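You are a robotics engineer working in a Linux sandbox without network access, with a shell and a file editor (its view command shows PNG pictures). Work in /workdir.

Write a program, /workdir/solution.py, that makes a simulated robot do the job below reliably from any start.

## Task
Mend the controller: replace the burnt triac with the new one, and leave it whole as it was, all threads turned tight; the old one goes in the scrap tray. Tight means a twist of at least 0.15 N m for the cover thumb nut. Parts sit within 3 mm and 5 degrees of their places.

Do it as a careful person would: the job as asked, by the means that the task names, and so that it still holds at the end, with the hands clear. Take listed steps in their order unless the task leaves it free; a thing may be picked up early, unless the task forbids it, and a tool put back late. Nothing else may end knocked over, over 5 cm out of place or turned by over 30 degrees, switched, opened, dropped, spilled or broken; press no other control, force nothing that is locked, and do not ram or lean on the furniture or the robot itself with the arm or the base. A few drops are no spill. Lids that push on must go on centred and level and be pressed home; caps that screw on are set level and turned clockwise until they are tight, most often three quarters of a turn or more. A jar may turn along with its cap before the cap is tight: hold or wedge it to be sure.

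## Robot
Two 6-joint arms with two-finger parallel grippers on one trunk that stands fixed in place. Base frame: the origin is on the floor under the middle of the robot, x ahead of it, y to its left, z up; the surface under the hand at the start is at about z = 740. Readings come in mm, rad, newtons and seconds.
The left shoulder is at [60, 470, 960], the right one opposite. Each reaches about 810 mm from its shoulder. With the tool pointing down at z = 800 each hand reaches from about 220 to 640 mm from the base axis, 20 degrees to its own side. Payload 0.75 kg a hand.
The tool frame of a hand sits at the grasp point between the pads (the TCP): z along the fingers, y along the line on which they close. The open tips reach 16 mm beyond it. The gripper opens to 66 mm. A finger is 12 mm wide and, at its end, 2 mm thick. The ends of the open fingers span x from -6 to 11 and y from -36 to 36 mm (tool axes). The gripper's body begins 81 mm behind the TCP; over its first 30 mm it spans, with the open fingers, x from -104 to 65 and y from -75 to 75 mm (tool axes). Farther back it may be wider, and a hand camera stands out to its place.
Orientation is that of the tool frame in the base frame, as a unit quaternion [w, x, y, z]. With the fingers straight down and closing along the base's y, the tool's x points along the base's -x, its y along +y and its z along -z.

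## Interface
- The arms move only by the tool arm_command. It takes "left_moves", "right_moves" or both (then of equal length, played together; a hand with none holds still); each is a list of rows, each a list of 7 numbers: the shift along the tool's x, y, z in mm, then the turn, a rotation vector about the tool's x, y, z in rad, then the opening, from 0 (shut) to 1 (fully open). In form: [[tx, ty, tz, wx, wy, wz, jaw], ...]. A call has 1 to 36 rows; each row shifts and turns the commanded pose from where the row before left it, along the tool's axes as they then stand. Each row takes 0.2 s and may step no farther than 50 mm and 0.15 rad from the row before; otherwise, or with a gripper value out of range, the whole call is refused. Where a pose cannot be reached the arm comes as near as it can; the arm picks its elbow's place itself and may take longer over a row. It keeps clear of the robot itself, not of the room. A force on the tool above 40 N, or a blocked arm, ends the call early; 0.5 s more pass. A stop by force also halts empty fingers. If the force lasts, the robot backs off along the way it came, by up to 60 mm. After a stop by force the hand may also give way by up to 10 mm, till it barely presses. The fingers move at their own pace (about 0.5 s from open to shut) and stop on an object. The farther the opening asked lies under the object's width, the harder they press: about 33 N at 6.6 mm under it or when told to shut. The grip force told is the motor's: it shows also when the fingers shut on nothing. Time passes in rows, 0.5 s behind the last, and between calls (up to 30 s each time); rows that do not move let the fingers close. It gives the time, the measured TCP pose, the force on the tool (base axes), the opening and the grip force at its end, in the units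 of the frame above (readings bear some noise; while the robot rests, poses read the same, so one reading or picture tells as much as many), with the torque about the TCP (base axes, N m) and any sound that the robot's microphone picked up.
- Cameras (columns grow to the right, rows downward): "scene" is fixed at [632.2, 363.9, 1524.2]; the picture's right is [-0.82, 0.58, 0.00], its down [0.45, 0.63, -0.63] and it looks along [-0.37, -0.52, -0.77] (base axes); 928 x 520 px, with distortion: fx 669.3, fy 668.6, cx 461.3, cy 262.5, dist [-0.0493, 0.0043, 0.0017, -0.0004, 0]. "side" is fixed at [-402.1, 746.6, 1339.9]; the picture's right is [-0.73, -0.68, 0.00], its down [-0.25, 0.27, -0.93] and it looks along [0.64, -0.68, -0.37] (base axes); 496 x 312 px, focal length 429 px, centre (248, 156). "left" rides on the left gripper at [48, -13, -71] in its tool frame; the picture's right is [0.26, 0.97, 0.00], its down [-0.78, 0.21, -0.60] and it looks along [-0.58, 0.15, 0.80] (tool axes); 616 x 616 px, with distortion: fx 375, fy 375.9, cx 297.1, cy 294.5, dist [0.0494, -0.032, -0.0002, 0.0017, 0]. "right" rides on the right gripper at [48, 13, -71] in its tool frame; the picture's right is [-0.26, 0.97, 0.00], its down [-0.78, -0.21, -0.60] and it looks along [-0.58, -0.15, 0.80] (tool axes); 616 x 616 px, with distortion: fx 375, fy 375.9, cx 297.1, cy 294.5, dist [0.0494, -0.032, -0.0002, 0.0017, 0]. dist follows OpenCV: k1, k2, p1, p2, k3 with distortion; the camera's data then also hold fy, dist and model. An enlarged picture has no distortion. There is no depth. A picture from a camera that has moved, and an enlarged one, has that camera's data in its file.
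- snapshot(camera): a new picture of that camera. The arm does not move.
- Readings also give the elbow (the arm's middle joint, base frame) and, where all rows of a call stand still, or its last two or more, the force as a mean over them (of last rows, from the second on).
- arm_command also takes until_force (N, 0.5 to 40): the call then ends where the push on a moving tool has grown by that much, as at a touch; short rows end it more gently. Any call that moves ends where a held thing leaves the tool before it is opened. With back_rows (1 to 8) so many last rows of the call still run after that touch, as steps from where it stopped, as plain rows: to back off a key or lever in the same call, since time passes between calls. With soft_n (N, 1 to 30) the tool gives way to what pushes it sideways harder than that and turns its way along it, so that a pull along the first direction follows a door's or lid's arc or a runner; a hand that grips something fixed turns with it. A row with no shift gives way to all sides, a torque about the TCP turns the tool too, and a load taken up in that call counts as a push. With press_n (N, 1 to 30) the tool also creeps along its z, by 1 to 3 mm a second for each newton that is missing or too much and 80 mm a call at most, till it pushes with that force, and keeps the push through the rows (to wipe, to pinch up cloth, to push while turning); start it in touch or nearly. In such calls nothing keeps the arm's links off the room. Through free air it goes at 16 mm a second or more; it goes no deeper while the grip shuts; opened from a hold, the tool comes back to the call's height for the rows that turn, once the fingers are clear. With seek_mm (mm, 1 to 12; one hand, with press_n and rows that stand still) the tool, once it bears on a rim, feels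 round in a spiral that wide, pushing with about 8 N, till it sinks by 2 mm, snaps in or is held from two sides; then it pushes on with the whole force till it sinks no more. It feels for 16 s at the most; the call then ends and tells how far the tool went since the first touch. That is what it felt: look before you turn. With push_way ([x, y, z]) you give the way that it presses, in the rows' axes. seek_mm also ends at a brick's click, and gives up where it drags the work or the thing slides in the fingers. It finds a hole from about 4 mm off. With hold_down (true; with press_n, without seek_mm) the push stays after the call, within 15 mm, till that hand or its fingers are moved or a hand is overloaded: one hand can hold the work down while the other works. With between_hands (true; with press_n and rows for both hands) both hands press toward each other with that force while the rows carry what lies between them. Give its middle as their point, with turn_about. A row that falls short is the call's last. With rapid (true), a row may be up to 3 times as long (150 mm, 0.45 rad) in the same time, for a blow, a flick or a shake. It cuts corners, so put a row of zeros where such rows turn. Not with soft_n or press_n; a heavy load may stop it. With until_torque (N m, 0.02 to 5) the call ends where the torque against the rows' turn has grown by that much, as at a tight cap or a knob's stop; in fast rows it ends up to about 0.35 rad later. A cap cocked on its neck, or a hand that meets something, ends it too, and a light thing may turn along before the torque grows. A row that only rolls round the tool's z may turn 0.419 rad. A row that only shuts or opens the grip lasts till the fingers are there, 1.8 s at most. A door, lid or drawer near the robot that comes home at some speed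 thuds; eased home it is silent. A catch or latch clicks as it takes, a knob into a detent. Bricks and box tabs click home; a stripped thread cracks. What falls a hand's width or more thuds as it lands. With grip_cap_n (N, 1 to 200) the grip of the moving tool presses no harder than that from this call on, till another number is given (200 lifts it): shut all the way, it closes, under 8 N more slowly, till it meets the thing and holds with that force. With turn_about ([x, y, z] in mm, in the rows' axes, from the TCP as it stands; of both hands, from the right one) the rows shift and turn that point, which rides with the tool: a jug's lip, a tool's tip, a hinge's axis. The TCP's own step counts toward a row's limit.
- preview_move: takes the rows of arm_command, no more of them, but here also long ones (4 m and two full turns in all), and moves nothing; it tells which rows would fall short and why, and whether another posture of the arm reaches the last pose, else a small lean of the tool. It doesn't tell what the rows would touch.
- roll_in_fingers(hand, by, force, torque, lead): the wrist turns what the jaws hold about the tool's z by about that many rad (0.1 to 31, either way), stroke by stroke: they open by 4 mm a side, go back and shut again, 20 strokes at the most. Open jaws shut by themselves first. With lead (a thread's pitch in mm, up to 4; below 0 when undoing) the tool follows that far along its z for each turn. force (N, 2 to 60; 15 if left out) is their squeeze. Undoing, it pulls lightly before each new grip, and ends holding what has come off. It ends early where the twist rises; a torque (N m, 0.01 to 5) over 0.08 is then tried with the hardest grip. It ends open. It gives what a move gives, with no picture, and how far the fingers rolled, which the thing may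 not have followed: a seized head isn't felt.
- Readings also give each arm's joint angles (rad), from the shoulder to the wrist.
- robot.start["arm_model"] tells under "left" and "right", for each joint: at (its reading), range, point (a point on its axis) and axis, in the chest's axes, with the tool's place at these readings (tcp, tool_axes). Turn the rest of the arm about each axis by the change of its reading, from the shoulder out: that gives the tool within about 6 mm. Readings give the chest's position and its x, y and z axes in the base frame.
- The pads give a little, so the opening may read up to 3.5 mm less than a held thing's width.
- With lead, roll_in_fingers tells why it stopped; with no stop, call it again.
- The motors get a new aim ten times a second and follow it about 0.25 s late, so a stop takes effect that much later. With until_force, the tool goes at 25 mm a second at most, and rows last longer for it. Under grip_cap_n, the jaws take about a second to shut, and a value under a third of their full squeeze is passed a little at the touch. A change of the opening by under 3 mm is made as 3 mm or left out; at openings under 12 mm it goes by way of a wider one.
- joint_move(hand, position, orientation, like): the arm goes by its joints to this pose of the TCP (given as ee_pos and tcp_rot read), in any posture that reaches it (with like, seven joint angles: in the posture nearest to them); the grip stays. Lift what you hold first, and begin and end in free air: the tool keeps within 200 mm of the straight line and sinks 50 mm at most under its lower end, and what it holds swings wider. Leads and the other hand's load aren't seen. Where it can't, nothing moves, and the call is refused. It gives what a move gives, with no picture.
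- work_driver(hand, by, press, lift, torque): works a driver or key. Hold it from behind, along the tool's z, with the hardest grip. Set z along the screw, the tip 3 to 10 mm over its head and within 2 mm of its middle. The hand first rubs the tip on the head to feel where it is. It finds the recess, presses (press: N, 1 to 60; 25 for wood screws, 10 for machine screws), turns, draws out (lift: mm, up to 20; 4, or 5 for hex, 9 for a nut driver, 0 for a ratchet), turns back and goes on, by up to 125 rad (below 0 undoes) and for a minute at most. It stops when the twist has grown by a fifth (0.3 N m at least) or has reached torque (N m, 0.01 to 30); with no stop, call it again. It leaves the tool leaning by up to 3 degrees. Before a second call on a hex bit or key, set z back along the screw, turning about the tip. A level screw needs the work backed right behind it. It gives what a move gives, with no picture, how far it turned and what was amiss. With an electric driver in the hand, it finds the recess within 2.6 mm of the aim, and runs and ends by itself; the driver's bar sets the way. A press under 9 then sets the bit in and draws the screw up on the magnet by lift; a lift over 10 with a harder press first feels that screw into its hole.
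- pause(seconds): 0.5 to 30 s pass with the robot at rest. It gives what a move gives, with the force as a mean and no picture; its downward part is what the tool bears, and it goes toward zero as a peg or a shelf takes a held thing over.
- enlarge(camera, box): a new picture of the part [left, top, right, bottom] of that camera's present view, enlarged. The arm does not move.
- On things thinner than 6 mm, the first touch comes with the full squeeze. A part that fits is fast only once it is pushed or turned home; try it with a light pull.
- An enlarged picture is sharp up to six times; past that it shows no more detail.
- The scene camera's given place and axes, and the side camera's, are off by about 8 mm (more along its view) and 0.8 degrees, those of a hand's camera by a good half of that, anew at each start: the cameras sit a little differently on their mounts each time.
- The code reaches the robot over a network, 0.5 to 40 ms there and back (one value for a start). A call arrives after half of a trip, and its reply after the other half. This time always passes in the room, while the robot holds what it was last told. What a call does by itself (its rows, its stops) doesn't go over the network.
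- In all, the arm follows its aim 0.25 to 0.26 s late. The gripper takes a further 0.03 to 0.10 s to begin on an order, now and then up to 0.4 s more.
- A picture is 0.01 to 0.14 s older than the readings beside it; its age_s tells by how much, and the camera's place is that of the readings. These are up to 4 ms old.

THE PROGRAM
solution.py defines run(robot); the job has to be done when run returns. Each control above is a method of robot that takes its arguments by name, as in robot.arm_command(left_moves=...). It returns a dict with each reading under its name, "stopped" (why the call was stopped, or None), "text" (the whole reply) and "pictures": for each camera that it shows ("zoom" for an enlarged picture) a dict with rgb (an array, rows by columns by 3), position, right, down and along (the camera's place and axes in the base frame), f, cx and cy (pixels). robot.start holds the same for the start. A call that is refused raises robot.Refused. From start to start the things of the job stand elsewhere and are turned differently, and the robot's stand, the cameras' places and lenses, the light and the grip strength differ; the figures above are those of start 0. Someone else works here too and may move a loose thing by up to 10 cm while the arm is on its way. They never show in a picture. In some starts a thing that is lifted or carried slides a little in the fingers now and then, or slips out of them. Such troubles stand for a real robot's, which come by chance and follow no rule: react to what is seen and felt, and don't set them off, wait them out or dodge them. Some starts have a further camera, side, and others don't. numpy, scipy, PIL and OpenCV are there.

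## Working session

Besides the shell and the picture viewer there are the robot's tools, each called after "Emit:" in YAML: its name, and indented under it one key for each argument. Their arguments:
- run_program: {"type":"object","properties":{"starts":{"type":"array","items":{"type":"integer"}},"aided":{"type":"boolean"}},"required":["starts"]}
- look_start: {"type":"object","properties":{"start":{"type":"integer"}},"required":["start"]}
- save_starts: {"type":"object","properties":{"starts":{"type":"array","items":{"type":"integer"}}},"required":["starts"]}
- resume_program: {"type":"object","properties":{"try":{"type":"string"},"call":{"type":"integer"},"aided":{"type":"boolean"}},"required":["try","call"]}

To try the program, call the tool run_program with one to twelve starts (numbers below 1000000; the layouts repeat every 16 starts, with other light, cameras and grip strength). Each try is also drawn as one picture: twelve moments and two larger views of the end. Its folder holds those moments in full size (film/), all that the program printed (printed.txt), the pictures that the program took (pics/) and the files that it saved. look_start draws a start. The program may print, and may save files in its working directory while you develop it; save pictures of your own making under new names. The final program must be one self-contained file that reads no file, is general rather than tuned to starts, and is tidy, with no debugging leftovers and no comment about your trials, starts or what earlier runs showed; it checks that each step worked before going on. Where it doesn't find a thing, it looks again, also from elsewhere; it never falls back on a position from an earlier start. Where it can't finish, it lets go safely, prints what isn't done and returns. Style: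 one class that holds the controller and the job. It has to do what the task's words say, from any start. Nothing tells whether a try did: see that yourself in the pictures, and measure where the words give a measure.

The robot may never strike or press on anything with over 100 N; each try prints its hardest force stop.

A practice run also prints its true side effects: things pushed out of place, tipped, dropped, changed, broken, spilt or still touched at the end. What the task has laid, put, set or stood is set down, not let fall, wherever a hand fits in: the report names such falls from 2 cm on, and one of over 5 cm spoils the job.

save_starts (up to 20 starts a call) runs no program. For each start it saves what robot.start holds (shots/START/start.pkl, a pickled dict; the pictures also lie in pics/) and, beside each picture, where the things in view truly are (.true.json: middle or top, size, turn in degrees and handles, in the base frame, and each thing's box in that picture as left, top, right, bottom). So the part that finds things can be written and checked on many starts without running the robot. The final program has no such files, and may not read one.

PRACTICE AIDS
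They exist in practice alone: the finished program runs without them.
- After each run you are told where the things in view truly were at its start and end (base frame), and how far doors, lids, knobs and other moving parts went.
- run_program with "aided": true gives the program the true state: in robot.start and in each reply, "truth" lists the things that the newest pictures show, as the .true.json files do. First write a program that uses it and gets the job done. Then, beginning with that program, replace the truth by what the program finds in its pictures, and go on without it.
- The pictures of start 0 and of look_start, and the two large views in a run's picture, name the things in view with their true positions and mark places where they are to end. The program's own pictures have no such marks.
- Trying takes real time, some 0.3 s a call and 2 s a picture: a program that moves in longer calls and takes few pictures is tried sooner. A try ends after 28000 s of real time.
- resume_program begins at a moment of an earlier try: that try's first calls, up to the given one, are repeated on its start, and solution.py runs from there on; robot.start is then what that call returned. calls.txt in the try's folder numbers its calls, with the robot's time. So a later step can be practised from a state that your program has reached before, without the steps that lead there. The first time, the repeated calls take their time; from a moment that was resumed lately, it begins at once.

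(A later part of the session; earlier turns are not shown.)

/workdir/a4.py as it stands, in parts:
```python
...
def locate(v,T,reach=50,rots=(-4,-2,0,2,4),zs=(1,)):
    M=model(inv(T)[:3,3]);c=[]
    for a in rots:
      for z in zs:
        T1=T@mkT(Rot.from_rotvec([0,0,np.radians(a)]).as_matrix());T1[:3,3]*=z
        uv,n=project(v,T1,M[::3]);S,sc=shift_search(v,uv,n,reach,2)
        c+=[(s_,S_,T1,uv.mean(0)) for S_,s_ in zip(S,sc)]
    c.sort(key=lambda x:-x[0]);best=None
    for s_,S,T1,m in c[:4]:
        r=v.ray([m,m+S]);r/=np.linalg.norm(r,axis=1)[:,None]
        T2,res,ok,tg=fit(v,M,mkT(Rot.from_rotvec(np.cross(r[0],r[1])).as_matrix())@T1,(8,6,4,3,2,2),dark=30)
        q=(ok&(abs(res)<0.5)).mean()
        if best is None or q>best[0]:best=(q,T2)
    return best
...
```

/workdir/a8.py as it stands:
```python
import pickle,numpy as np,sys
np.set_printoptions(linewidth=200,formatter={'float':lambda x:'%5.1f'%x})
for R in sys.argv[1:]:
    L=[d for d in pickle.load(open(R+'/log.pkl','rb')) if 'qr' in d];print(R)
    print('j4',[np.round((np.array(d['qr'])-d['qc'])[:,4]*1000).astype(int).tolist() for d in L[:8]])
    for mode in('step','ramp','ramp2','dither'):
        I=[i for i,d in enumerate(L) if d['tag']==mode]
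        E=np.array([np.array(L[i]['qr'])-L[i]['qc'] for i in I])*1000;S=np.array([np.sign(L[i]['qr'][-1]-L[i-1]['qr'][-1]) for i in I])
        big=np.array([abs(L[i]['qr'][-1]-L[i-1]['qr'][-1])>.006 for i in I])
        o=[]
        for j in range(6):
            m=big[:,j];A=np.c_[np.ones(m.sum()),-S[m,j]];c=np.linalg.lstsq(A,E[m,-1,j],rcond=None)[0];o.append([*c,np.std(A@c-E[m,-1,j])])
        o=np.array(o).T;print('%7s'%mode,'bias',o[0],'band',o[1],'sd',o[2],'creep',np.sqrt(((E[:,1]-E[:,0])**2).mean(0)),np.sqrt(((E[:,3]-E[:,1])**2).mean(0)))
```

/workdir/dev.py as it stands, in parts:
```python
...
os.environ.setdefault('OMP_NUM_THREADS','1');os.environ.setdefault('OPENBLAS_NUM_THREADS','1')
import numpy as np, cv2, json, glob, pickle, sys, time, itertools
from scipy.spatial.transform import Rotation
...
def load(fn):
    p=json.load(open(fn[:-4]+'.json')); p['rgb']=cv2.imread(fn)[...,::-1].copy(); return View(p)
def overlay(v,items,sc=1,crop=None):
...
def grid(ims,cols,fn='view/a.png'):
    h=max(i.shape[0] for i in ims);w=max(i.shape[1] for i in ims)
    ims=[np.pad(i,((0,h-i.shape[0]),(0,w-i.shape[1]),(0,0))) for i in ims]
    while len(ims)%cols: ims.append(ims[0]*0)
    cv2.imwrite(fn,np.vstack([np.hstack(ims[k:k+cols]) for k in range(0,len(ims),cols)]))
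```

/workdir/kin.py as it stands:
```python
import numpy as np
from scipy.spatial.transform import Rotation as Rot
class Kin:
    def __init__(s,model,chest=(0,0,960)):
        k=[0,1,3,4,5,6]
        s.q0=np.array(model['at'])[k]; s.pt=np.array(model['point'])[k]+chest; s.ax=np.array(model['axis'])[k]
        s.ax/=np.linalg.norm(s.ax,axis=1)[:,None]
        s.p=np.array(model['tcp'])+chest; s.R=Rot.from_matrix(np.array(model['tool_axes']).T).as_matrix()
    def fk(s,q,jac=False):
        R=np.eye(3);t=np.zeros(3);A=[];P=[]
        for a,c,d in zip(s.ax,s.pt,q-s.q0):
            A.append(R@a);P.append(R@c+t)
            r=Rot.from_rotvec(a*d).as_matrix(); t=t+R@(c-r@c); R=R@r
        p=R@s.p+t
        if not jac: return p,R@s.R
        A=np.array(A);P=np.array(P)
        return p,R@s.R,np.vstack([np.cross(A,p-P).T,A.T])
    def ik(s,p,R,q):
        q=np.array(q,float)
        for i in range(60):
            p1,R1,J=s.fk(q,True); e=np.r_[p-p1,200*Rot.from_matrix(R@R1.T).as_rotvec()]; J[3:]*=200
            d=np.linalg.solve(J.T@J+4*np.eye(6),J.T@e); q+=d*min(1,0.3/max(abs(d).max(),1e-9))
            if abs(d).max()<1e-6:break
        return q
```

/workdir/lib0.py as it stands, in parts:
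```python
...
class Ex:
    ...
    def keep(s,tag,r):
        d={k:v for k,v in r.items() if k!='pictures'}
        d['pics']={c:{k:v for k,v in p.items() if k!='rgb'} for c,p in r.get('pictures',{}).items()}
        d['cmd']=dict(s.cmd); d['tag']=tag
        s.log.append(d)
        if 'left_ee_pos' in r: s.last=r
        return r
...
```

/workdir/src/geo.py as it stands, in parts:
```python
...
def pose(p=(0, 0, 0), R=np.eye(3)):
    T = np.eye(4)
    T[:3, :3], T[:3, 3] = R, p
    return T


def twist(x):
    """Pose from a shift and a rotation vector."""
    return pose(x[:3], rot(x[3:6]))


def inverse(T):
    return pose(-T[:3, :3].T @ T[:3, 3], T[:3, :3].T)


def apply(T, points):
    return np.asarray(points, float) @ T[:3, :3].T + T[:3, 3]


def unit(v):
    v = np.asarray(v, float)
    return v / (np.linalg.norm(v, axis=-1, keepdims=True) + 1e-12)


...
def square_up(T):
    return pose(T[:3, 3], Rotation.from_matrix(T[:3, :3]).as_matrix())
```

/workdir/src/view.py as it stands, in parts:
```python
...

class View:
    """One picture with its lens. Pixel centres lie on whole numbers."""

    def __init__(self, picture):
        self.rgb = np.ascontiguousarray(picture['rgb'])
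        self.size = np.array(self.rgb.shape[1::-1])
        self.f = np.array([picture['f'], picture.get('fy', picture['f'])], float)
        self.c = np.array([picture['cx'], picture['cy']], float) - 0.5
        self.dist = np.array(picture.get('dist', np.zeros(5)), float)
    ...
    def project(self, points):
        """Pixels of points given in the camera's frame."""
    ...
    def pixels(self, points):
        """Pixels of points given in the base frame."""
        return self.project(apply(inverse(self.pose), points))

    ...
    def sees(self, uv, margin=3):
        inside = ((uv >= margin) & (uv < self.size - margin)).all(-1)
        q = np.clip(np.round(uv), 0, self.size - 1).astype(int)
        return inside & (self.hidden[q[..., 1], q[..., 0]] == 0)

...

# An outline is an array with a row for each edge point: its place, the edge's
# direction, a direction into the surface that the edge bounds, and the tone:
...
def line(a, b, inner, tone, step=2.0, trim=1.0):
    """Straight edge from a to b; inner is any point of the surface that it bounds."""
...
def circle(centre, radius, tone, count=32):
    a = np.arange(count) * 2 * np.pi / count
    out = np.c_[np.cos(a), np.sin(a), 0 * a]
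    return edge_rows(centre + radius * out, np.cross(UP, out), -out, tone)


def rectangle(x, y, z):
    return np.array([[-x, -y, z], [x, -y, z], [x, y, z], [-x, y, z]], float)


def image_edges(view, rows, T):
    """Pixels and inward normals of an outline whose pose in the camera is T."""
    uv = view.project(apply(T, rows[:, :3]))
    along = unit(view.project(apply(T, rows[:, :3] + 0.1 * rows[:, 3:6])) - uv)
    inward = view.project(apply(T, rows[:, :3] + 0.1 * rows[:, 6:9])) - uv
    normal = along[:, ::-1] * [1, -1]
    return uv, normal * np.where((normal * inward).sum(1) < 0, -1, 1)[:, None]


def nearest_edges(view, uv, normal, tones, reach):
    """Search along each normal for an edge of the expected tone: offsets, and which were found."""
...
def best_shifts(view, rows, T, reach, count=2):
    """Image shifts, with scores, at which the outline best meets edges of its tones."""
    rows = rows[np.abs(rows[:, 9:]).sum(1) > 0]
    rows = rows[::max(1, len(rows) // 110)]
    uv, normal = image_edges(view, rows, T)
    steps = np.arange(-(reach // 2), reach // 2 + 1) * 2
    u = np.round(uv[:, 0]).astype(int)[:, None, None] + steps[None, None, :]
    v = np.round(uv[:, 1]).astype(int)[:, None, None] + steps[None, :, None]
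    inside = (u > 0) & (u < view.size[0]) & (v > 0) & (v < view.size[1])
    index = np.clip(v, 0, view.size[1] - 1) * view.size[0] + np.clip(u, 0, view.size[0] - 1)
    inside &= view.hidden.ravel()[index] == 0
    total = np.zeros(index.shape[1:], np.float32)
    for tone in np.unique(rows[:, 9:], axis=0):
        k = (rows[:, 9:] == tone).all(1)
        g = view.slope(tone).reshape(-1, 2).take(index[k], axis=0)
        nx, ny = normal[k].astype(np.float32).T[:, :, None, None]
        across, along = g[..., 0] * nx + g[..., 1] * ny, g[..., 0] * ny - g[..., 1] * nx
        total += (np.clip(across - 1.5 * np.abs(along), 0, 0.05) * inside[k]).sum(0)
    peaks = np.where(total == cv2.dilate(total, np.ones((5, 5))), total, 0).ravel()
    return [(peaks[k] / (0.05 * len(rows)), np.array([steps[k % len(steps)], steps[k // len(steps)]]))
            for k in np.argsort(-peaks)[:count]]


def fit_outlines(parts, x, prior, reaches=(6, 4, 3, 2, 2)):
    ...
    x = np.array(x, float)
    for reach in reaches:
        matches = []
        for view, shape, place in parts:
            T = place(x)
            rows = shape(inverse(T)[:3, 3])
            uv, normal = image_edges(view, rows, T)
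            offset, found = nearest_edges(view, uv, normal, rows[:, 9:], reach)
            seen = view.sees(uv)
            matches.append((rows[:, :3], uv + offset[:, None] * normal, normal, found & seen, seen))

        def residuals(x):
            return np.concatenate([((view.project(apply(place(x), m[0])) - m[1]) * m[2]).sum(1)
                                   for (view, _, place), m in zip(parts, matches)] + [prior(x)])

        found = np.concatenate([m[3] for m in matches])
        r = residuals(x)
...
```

Emit:
run_program:
  starts: [0]

```text
start 0: the program ran to its end; ended at 491 s after 354 calls; force stops 0; side effects: none; picture: runs/007_start0/film.png
truly, at the start (base frame, mm): cream cover middle [444.0, -97.0, 790.0], turned -90.0 degrees; triac middle [312.0, 59.0, 759.0], turned 140.0 degrees; cover thumb nut middle [444.0, -31.0, 801.0], turned -90.0 degrees; cover thumb nut middle [444.0, -163.0, 801.0], turned -90.0 degrees; black controller knob middle [444.0, -123.0, 807.0], turned -90.0 degrees; scrap tray top [412.0, 108.0, 755.0], turned -8.0 degrees; scrap tray middle [412.0, 108.0, 760.0], turned -8.0 degrees; controller housing middle [444.0, -97.0, 781.0], turned -90.0 degrees; green project board middle [399.0, -97.0, 751.0], turned -90.0 degrees; controller leaflet middle [648.0, -118.0, 873.0], turned -90.0 degrees
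truly, at the end (base frame, mm): cream cover middle [444.0, -97.0, 790.0], turned -90.0 degrees; triac middle [312.0, 59.0, 759.0], turned 140.0 degrees; cover thumb nut middle [444.0, -31.0, 801.0], turned -90.0 degrees; cover thumb nut middle [444.0, -163.0, 801.0], turned -90.0 degrees; black controller knob middle [444.0, -123.0, 807.0], turned -90.0 degrees; scrap tray top [412.0, 108.0, 755.0], turned -8.0 degrees; controller housing middle [444.0, -97.0, 781.0], turned -90.0 degrees; green project board middle [399.0, -97.0, 751.0], turned -90.0 degrees; controller leaflet middle [648.0, -118.0, 873.0], turned -90.0 degrees; scrap tray middle [412.0, 108.0, 760.0], turned -8.0 degrees
```

```bash
cd /workdir; python3 a8.py runs/007*
```

```text
runs/007_start0
j4 [[-8, -8, -8, -8], [3, 3, 3, 3], [-7, -7, -7, -7], [-1, -1, -1, -1], [9, 9, 9, 9], [1, -4, -4, -4], [6, 6, 6, 6], [4, 0, 0, 0]]
   step bias [ -0.6  21.4   9.5  -1.9  -1.3   1.3] band [  2.8  12.1   6.3   2.1  -0.7   5.3] sd [  1.7   4.6   6.6   2.4   4.1   2.2] creep [  0.8   1.4   1.8   1.6   1.5   1.7] [  0.6   1.1   1.7   1.2   0.5   0.5]
   ramp bias [  0.2  21.7  13.0  -0.8  -3.5   2.2] band [  4.4  12.8   4.7   2.3   3.0   6.7] sd [  1.8   1.3   3.6   2.1   2.8   2.8] creep [  0.5   0.8   0.9   1.0   0.8   0.6] [  0.4   1.3   1.2   0.4   0.5   0.7]
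  ramp2 bias [ -0.9  28.0   3.4   2.7  -1.2   1.7] band [  4.0  11.7   5.4   1.4  -0.3   4.4] sd [  2.5   3.2   8.0   4.4   6.0   2.7] creep [  0.6   1.0   1.3   0.8   1.5   0.9] [  0.6   0.9   1.2   0.6   0.8   0.6]
 dither bias [  2.3  23.1  13.9  -1.4  -4.4   4.8] band [  0.6  -0.5   1.9   0.7  -0.9  -0.0] sd [  1.1   1.4   2.5   1.2   2.7   1.8] creep [  0.2   0.4   0.8   0.0   0.7   0.0] [  0.0   0.7   0.8   0.3   0.4   0.0]
```

```bash
cd /workdir; python3 -c "
import pickle,numpy as np
from kin import *
np.set_printoptions(linewidth=200,formatter={'float':lambda x:'%5.1f'%x})
st=pickle.load(open('shots/0/start.pkl','rb'));K=Kin(st['arm_model']['right'])
L=[d for d in pickle.load(open('runs/007_start0/log.pkl','rb')) if 'qr' in d]
for mode in('ramp2','dither'):
  for i,d in enumerate(L):
    if d['tag']!=mode:continue
    p,R=K.fk(d['qr'][-1]);pc,Rc=K.fk(d['qc'])
    print(mode,(d['qr'][-1]-d['qc'])*1000,np.sign(d['qc']-L[i-1]['qc']).astype(int),p-pc,Rot.from_matrix(R@Rc.T).as_rotvec()*1000)
" | awk 'NR<13||NR>24'
```

```text
ramp2 [ -2.2  11.0  20.6  -1.9 -10.1   8.3] [ 1  1 -1 -1 -1 -1] [ -2.1  -4.3 -11.8] [-16.5  13.7  -9.8]
ramp2 [  3.5  38.5   3.7   2.0  -4.9  -2.9] [-1 -1  1 -1  1  1] [ -3.7  -0.6 -20.9] [-25.1  27.7   5.9]
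ramp2 [  7.4  12.9  20.2  -7.1 -10.7   5.5] [-1  1 -1  1 -1 -1] [ -5.1  -1.6 -12.5] [-20.7  11.1   3.8]
ramp2 [ -4.1  37.6  14.5   5.8  -4.5   5.7] [ 1 -1 -1 -1  1 -1] [ -3.2  -4.6 -24.0] [-29.6  37.7 -11.0]
ramp2 [ -3.4  16.0   3.4  -0.6  -6.2   4.3] [ 1  1  1  1 -1  1] [  0.6  -2.1  -9.3] [ -9.9   8.7  -7.5]
ramp2 [ -0.8  25.2   2.4  -4.3  -6.1   9.4] [-1 -1  1  1 -1 -1] [ -0.3  -2.1 -13.7] [-18.9  11.7  -9.1]
ramp2 [  2.8  39.8   5.6  -1.4  -5.9  -2.3] [-1 -1 -1 -1 -1  1] [ -2.8  -1.2 -22.7] [-29.3  26.7   5.4]
ramp2 [  5.9  37.4  10.9   0.0  -2.7   6.3] [-1 -1 -1  1  1 -1] [ -5.4  -0.9 -23.1] [-31.8  33.0  -0.4]
ramp2 [  0.8  15.9  10.0   3.5  -6.6   3.7] [ 1  1  1 -1  1 -1] [ -2.9  -1.3 -10.8] [-11.4  15.9  -4.1]
ramp2 [ -5.6  14.8  12.5   2.1   0.3   7.2] [ 1  1 -1  1 -1 -1] [ -1.7  -5.3 -10.9] [-18.9  20.4 -13.4]
ramp2 [  2.6  40.7   3.5   5.2   3.6  -3.2] [-1 -1 -1 -1 -1  1] [ -5.0  -1.7 -22.0] [-30.3  37.4   4.3]
ramp2 [ -3.2  15.9   8.9   1.0  -0.6  -2.4] [ 1  1 -1  1 -1  1] [ -1.4  -3.6 -11.0] [-16.6  17.7  -1.0]
dither [  4.2  22.4  14.4  -0.3  -7.2   4.7] [-1 -1 -1 -1 -1 -1] [ -4.5  -1.4 -15.9] [-21.0  20.7  -0.3]
dither [  0.9  22.6  11.6  -2.8  -2.0   4.2] [ 1  1 -1  1  1  1] [ -3.2  -3.4 -15.1] [-25.0  20.5  -2.6]
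dither [ -1.1  24.8  14.3  -3.0  -3.0   0.4] [ 1 -1  1  1 -1 -1] [ -3.1  -4.8 -16.7] [-28.0  23.2  -0.7]
dither [  3.1  22.7  16.6  -2.6  -4.4   4.3] [ 1  1 -1 -1 -1  1] [ -4.8  -3.4 -16.4] [-27.0  22.3  -0.5]
dither [  2.9  20.3  15.4   1.0  -6.3   5.4] [-1 -1 -1 -1  1 -1] [ -4.0  -1.6 -15.2] [-19.9  21.4  -2.6]
dither [  2.7  22.9  19.9  -2.6  -7.8   6.8] [-1  1 -1  1  1  1] [ -4.5  -3.2 -17.8] [-26.6  23.1  -3.7]
dither [  1.8  23.1  14.5  -1.2  -6.9   2.6] [ 1 -1 -1 -1 -1  1] [ -3.4  -2.5 -16.5] [-22.9  20.5  -0.6]
dither [  2.4  21.7  11.0  -0.6  -2.0   6.4] [-1  1  1 -1 -1 -1] [ -4.3  -2.8 -14.1] [-22.3  20.9  -3.8]
dither [  0.6  22.6  18.6   0.8  -5.3   4.3] [ 1 -1 -1 -1  1 -1] [ -4.4  -3.9 -17.0] [-25.1  25.6  -3.8]
dither [  4.1  23.7  13.6  -1.6   0.3   5.8] [-1  1 -1  1  1 -1] [ -5.6  -3.0 -15.8] [-27.7  25.5  -1.3]
dither [  0.8  24.5  15.7  -1.0  -9.5   2.3] [ 1 -1 -1  1 -1  1] [ -2.8  -2.5 -17.7] [-22.6  20.8  -1.4]
dither [  2.9  21.8  16.7   0.0  -4.6   7.0] [ 1 -1  1 -1 -1  1] [ -4.6  -2.5 -16.4] [-24.2  23.6  -4.0]
dither [  4.1  23.2  14.9  -2.0  -4.5   6.7] [-1  1 -1  1 -1 -1] [ -4.7  -2.2 -16.8] [-25.4  22.2  -2.1]
dither [  0.0  25.1   9.8   1.0   0.4   1.8] [-1  1  1 -1  1 -1] [ -3.7  -3.4 -15.9] [-24.5  25.4  -2.0]
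dither [  2.9  25.4  14.8   1.3  -8.2   5.0] [-1  1  1  1  1  1] [ -5.1  -2.6 -17.0] [-21.9  23.3  -2.3]
dither [  4.2  23.8  19.4  -1.6  -5.3   6.6] [-1 -1 -1  1 -1 -1] [ -5.7  -3.0 -17.9] [-27.8  26.1  -2.1]
```

```bash
cd /workdir
cat > a9.py <<'EOF'
from dev import *
d=pickle.load(open('view/cal0.pkl','rb'));W=pose((444,-97,751))
O=[o for o in d['obs'] if o['h']=='right' and o['tag']=='cal']
def ortho(v,z,x0,x1,y0,y1,k):
    X,Y=np.meshgrid(np.arange(x0,x1,1/k),np.arange(y0,y1,1/k),indexing='ij');uv=v.pixels(np.stack([X,Y,X*0+z],-1)).astype(np.float32)
    im=cv2.remap(v.rgb[...,::-1].copy(),uv[...,0],uv[...,1],cv2.INTER_CUBIC)
    for x in range(int(np.ceil(x0/20))*20,x1,20):cv2.putText(im,str(x),(0,int((x-x0)*k)+3),0,.33,(0,255,255));cv2.line(im,(24,int((x-x0)*k)),(34,int((x-x0)*k)),(0,255,255))
    for y in range(int(np.ceil(y0/20))*20,y1,20):cv2.putText(im,str(y),(int((y-y0)*k)-10,10),0,.3,(0,255,255));cv2.line(im,(int((y-y0)*k),12),(int((y-y0)*k),22),(0,255,255))
    return im
O.sort(key=lambda o:-o['C'][2,3]+o['C'][1,3]);ims=[]
for o in O[:2]:
    v=load(o['f']);v.pose=inverse(W)@o['C'];print(v.pose[:3,3]);ims.append(ortho(v,12,-60,80,-290,-60,3))
grid(ims,2)
EOF
python3 a9.py
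```

```text
[ -79.52 -102.01  283.64]
[ -67.1  -106.72  251.73]
```

View /workdir/view/a.png

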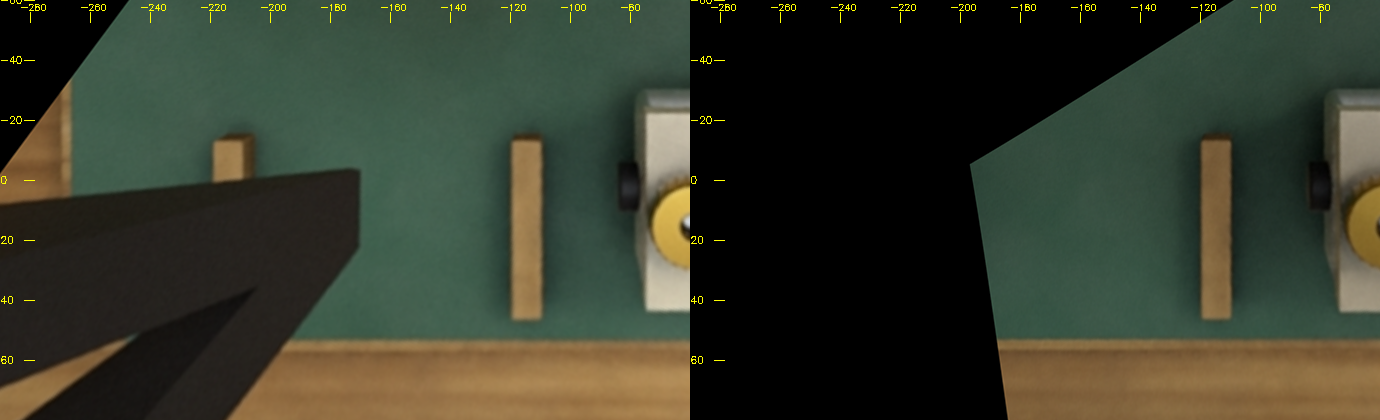

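```bash
cd /workdir; cat > ba.py <<'EOF'
from dev import *
def bundle(views,model,g,names,reaches=(5,3,2,2),fix=()):
    """views: list of View with .pose in model frame; model(g,eye)->rows (constant count for given eye)"""
    g=np.array(g,float)
    for reach in reaches:
        H=np.eye(len(g))*1e-3;b=np.zeros(len(g));keep=[];al=[]
        for v in views:
            eye=v.pose[:3,3];T=inverse(v.pose);rows=model(g,eye);uv,n=image_edges(v,rows,T);o,f=nearest_edges(v,uv,n,rows[:,9:],reach);f&=v.sees(uv);tg=uv+o[:,None]*n
            F=lambda P,T:((v.project(apply(T,P))-tg)*n).sum(1)
            r=F(rows[:,:3],T);Jc=np.array([(F(rows[:,:3],T@twist(e*1e-5))-r)/1e-5 for e in np.eye(6)]).T
            Jg=np.array([(F(model(g+e*1e-4,eye)[:,:3],T)-r)/1e-4 for e in np.eye(len(g))]).T
            w=f/(1+(r/(reach*.4))**2)**2;A=np.linalg.inv(Jc.T@(Jc*w[:,None])+1e-3*np.eye(6));B=Jc.T@(Jg*w[:,None]);c=Jc.T@(w*r)
            H+=Jg.T@(Jg*w[:,None])-B.T@A@B;b+=Jg.T@(w*r)-B.T@A@c;keep.append((A,B,c));al.append(abs(r[f]))
        for k in fix:H[names.index(k),names.index(k)]+=1e9
        dg=-np.linalg.solve(H,b);g+=dg
        for v,(A,B,c) in zip(views,keep):v.pose=inverse(inverse(v.pose)@twist(-A@(c+B@dg)))
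    print('median',np.median(np.concatenate(al)));print(', '.join('%s %.2f'%x for x in zip(names,g)));return g
def nl(a,b,inner,tone,n):
    L=np.linalg.norm(np.array(a,float)-b);return line(a,b,inner,tone,L/(n+.5),L*.04)
def npoly(c,tone,n):
    c=np.array(c,float);return np.vstack([nl(a,b,c.mean(0),tone,k) for a,b,k in zip(c,np.roll(c,-1,0),np.broadcast_to(n,len(c)))])
EOF
cat > a10.py <<'EOF'
from ba import *
names='cx cy cz cb mx0 mx1 my0 my1 sx0 sx1 s1 s2 sw sz t0 t1 ty0 ty1 nr nz ny hr kr kz ky'.split()
g0=[29,78,44,34,-149,59,-275,275,-13.5,46.5,-115,-215,5,12,-2,15,9,35,11.7,57,66,3.5,16.5,65,-26]
def model(g,eye):
    p=dict(zip(names,g));globals().update(p)
    M=[npoly(rectangle(cx,cy,cz),BRIGHT,[30,70,30,70]),npoly([[t0,ty0,cz],[t0,ty1,cz],[t1,(ty0+ty1)/2,cz]],YELLOW,15),npoly([[mx0,my0,0],[mx1,my0,0],[mx1,my1,0],[mx0,my1,0]],GREEN,[50,120,50,120])]
    if eye[0]<-50:M.append(nl([-cx,-cy,cb],[-cx,cy,cb],[-cx,0,40],ANY,50))
    for s in(s1,s2):M.append(npoly([[sx0,s-sw,sz],[sx1,s-sw,sz],[sx1,s+sw,sz],[sx0,s+sw,sz]],BRIGHT,[20,4,20,4]))
    for y in(-ny,ny):M+=[circle(np.array([0,y,nz]),nr,ANY,24),circle(np.array([0,y,nz]),hr,DARK,12)]
    c=circle(np.array([0,ky,kz]),kr,DARK,40);M.append(c[c[:,6:8]@unit(eye[:2]-[0,-26])>.3])
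    return np.vstack(M)
for s in(0,14,6):
    d=pickle.load(open(f'view/cal{s}.pkl','rb'));W=pose((444,-97,751) if s!=6 else(394,-47,751));vs=[]
    for o in d['obs']:
        v=load(o['f']);v.pose=inverse(W)@o['C'];v.hidden=cv2.dilate((v.image.max(2)<42).astype(np.uint8),np.ones((7,7)))*0;vs.append(v)
    g=bundle(vs,model,g0,names,(8,6,4,3,2,2),fix=['cy'])
    d['C2']=[W@v.pose for v in vs];pickle.dump(d,open(f'view/cal{s}.pkl','wb'))
EOF
time python3 a10.py
```

```text
median 0.09458466991668876
cx 29.03, cy 78.00, cz 44.03, cb 34.59, mx0 -149.63, mx1 59.79, my0 -274.12, my1 274.41, sx0 -12.87, sx1 46.76, s1 -114.75, s2 -214.57, sw 4.90, sz 11.78, t0 -1.94, t1 15.66, ty0 8.44, ty1 35.46, nr 11.47, nz 57.03, ny 65.94, hr 3.87, kr 15.78, kz 64.49, ky -26.03
median 0.08692932128761718
cx 29.04, cy 78.00, cz 44.35, cb 34.86, mx0 -149.74, mx1 60.03, my0 -274.59, my1 274.63, sx0 -12.83, sx1 46.72, s1 -114.84, s2 -214.63, sw 4.84, sz 12.09, t0 -1.95, t1 15.72, ty0 8.38, ty1 35.50, nr 11.47, nz 57.37, ny 65.95, hr 3.90, kr 15.89, kz 64.72, ky -26.02
median 0.11149841546860027
cx 29.06, cy 78.00, cz 44.29, cb 35.07, mx0 -149.51, mx1 59.81, my0 -274.21, my1 273.98, sx0 -12.88, sx1 46.77, s1 -114.71, s2 -214.49, sw 4.96, sz 11.99, t0 -1.87, t1 15.52, ty0 8.53, ty1 35.29, nr 11.48, nz 57.21, ny 65.91, hr 3.71, kr 15.73, kz 64.60, ky -26.01
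real	0m53.986s
user	0m52.830s
sys	0m0.719s
```

```bash
cd /workdir
python3 - <<'EOF'
import re
s=open('/workdir/src/view.py').read()
a=s.index('class View');b=s.index('# An outline is an array')
new='''def make_view(picture):
    """One picture with its lens. Pixel centres lie on whole numbers."""
    rgb = np.ascontiguousarray(picture['rgb'])
    image = cv2.GaussianBlur(rgb.astype(np.float32), (0, 0), 0.8)
    told = square_up(pose(picture['position'], np.c_[picture['right'], picture['down'], picture['along']]))
    return SimpleNamespace(
        rgb=rgb, image=image, log=np.log(image + 10), size=np.array(rgb.shape[1::-1]),
        f=np.array([picture['f'], picture.get('fy', picture['f'])], float),
        c=np.array([picture['cx'], picture['cy']], float) - 0.5,
        dist=np.array(picture.get('dist', np.zeros(5)), float),
        told=told, pose=told, hidden=np.zeros(rgb.shape[:2], np.uint8), slopes={})


def project(view, points):
    """Pixels of points given in the camera's frame."""
    z = np.maximum(points[..., 2], 1.0)
    x, y = points[..., 0] / z, points[..., 1] / z
    r = np.minimum(x * x + y * y, 2.0)
    k1, k2, p1, p2, k3 = view.dist
    g = 1 + r * (k1 + r * (k2 + r * k3))
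    return np.stack([x * g + 2 * p1 * x * y + p2 * (r + 2 * x * x),
                     y * g + p1 * (r + 2 * y * y) + 2 * p2 * x * y], -1) * view.f + view.c


def pixels(view, points):
    """Pixels of points given in the base frame."""
    return project(view, apply(inverse(view.pose), points))


def rays(view, uv):
    K = np.array([[view.f[0], 0, view.c[0]], [0, view.f[1], view.c[1]], [0, 0, 1]])
    xy = cv2.undistortPoints(np.array(uv, float).reshape(-1, 1, 2), K, view.dist).reshape(-1, 2)
    return np.c_[xy, np.ones(len(xy))]


def on_level(view, uv, z):
    """Where the rays of these pixels meet the height z."""
    d, o = rays(view, uv) @ view.pose[:3, :3].T, view.pose[:3, 3]
    return o + d * ((z - o[2]) / np.minimum(d[:, 2], -1e-3))[:, None]


def in_sight(view, uv, margin=3):
    inside = ((uv >= margin) & (uv < view.size - margin)).all(-1)
    q = np.clip(np.round(uv), 0, view.size - 1).astype(int)
    return inside & (view.hidden[q[..., 1], q[..., 0]] == 0)


def hull_mask(view, points, grow=0):
    """Mask of the convex hull of points given in the camera's frame."""
    mask = np.zeros_like(view.hidden)
    hull = cv2.convexHull(np.clip(np.round(project(view, points)), -20000, 20000).astype(np.int32))
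    cv2.fillConvexPoly(mask, hull, 1)
    if grow:
        cv2.polylines(mask, [hull], True, 1, 2 * grow)
    return mask


def slope(view, tone):
    """Smoothed gradient of a mix of the logarithmic colour channels."""
    key = tuple(tone)
    if key not in view.slopes:
        mix = cv2.GaussianBlur(view.log @ np.array(tone, np.float32), (0, 0), 1.6)
        view.slopes[key] = np.stack([cv2.Sobel(mix, -1, 1, 0), cv2.Sobel(mix, -1, 0, 1)], -1) / 8
    return view.slopes[key]


'''
r=s[b:]
r=r.replace('view.project(','project(view, ').replace('view.sees(','in_sight(view, ').replace('view.slope(','slope(view, ')
open('/workdir/src/view.py','w').write(s[:a]+new+r)
for f in('ba.py',):
    t=open(f).read().replace('v.project(','project(v,').replace('v.sees(','in_sight(v,');open(f,'w').write(t)
t=open('dev.py').read().replace('return View(p)','return make_view(p)').replace('import numpy as np, cv2','from types import SimpleNamespace\nimport numpy as np, cv2');open('dev.py','w').write(t)
EOF
cat > a11.py <<'EOF'
from dev import *
# colour statistics (log chroma) of mat, cover, nut, wood, tray, triac in start pictures
for s in range(0,16,1):
    st=pickle.load(open(f'shots/{s}/start.pkl','rb'));o=[]
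    for h in('right','left','scene'):
        v=make_view(st['pictures'][h]);L=v.log;a=L[...,1]-L[...,0];b=L[...,1]-L[...,2]
        m=(a>0.08)&(b>-0.08)&(v.image.max(2)>35);m=cv2.erode(m.astype(np.uint8),np.ones((7,7)))>0
        o+=[h[0],'%5d'%m.sum(),np.percentile(a[m],[5,50,95]),np.percentile(b[m],[5,50,95]),int(np.median(v.image[m][:,1]))]
    print(s,*o)
EOF
python3 a11.py
```

```text
0 r 70386 [0.3  0.33 0.36] [0.14 0.16 0.18] 93 l 44285 [0.32 0.37 0.4 ] [0.1  0.12 0.15] 102 s 32817 [0.3  0.34 0.37] [0.16 0.18 0.2 ] 94
1 r 51912 [0.23 0.27 0.3 ] [0.2  0.24 0.26] 100 l 40444 [0.23 0.27 0.3 ] [0.21 0.25 0.27] 90 s 20737 [0.25 0.29 0.33] [0.19 0.22 0.24] 123
2 r 59604 [0.28 0.32 0.35] [0.19 0.22 0.25] 102 l 76737 [0.27 0.31 0.35] [0.22 0.25 0.28] 112 s 23224 [0.29 0.33 0.36] [0.21 0.25 0.27] 123
3 r 63440 [0.26 0.29 0.32] [0.2  0.23 0.25] 105 l 48943 [0.29 0.33 0.37] [0.16 0.18 0.22] 86 s 26610 [0.28 0.31 0.34] [0.2  0.23 0.26] 103
4 r 60942 [0.23 0.26 0.29] [0.25 0.28 0.29] 106 l 77986 [0.21 0.24 0.28] [0.26 0.28 0.31] 91 s 25440 [0.25 0.28 0.31] [0.24 0.27 0.29] 107
5 r 76033 [0.29 0.32 0.35] [0.19 0.21 0.24] 106 l 58274 [0.25 0.29 0.32] [0.19 0.21 0.23] 100 s 25228 [0.25 0.28 0.32] [0.21 0.24 0.26] 124
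6 r 83380 [0.24 0.28 0.31] [0.21 0.26 0.29] 110 l 34844 [0.25 0.29 0.33] [0.18 0.22 0.27] 109 s 23902 [0.25 0.29 0.32] [0.2  0.24 0.28] 123
7 r 53424 [0.28 0.31 0.34] [0.2  0.23 0.24] 115 l 68405 [0.29 0.33 0.37] [0.18 0.2  0.23] 100 s 27172 [0.29 0.32 0.35] [0.21 0.24 0.25] 120
8 r 85937 [0.25 0.28 0.32] [0.23 0.27 0.31] 103 l 75255 [0.3  0.34 0.38] [0.23 0.26 0.29] 125 s 21551 [0.27 0.3  0.33] [0.23 0.28 0.3 ] 121
9 r 62100 [0.23 0.26 0.3 ] [0.23 0.26 0.3 ] 111 l 47759 [0.21 0.24 0.27] [0.24 0.27 0.3 ] 106 s 26604 [0.23 0.26 0.29] [0.26 0.29 0.31] 96
10 r 162877 [0.1  0.42 0.48] [0.03 0.14 0.2 ] 127 l 57048 [0.24 0.29 0.32] [0.24 0.28 0.32] 94 s 23502 [0.26 0.29 0.32] [0.22 0.27 0.3 ] 110
11 r 72480 [0.26 0.3  0.33] [0.17 0.2  0.24] 90 l 42734 [0.27 0.31 0.34] [0.18 0.2  0.22] 113 s 23341 [0.24 0.28 0.31] [0.18 0.2  0.23] 108
12 r 50118 [0.26 0.3  0.32] [0.23 0.25 0.27] 120 l 68939 [0.29 0.33 0.37] [0.21 0.23 0.26] 106 s 22901 [0.29 0.32 0.35] [0.21 0.24 0.26] 122
13 r 80879 [0.23 0.26 0.29] [0.2  0.23 0.27] 94 l 46942 [0.24 0.27 0.3 ] [0.22 0.25 0.27] 106 s 27166 [0.24 0.27 0.31] [0.22 0.24 0.27] 94
14 r 89119 [0.23 0.27 0.3 ] [0.23 0.27 0.29] 112 l 48438 [0.27 0.31 0.34] [0.21 0.23 0.26] 84 s 27749 [0.15 0.18 0.21] [0.26 0.29 0.31] 82
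15 r 79483 [0.28 0.32 0.35] [0.2  0.24 0.27] 106 l 41014 [0.22 0.26 0.29] [0.22 0.24 0.29] 85 s 27811 [0.27 0.3  0.33] [0.21 0.25 0.27] 108
```

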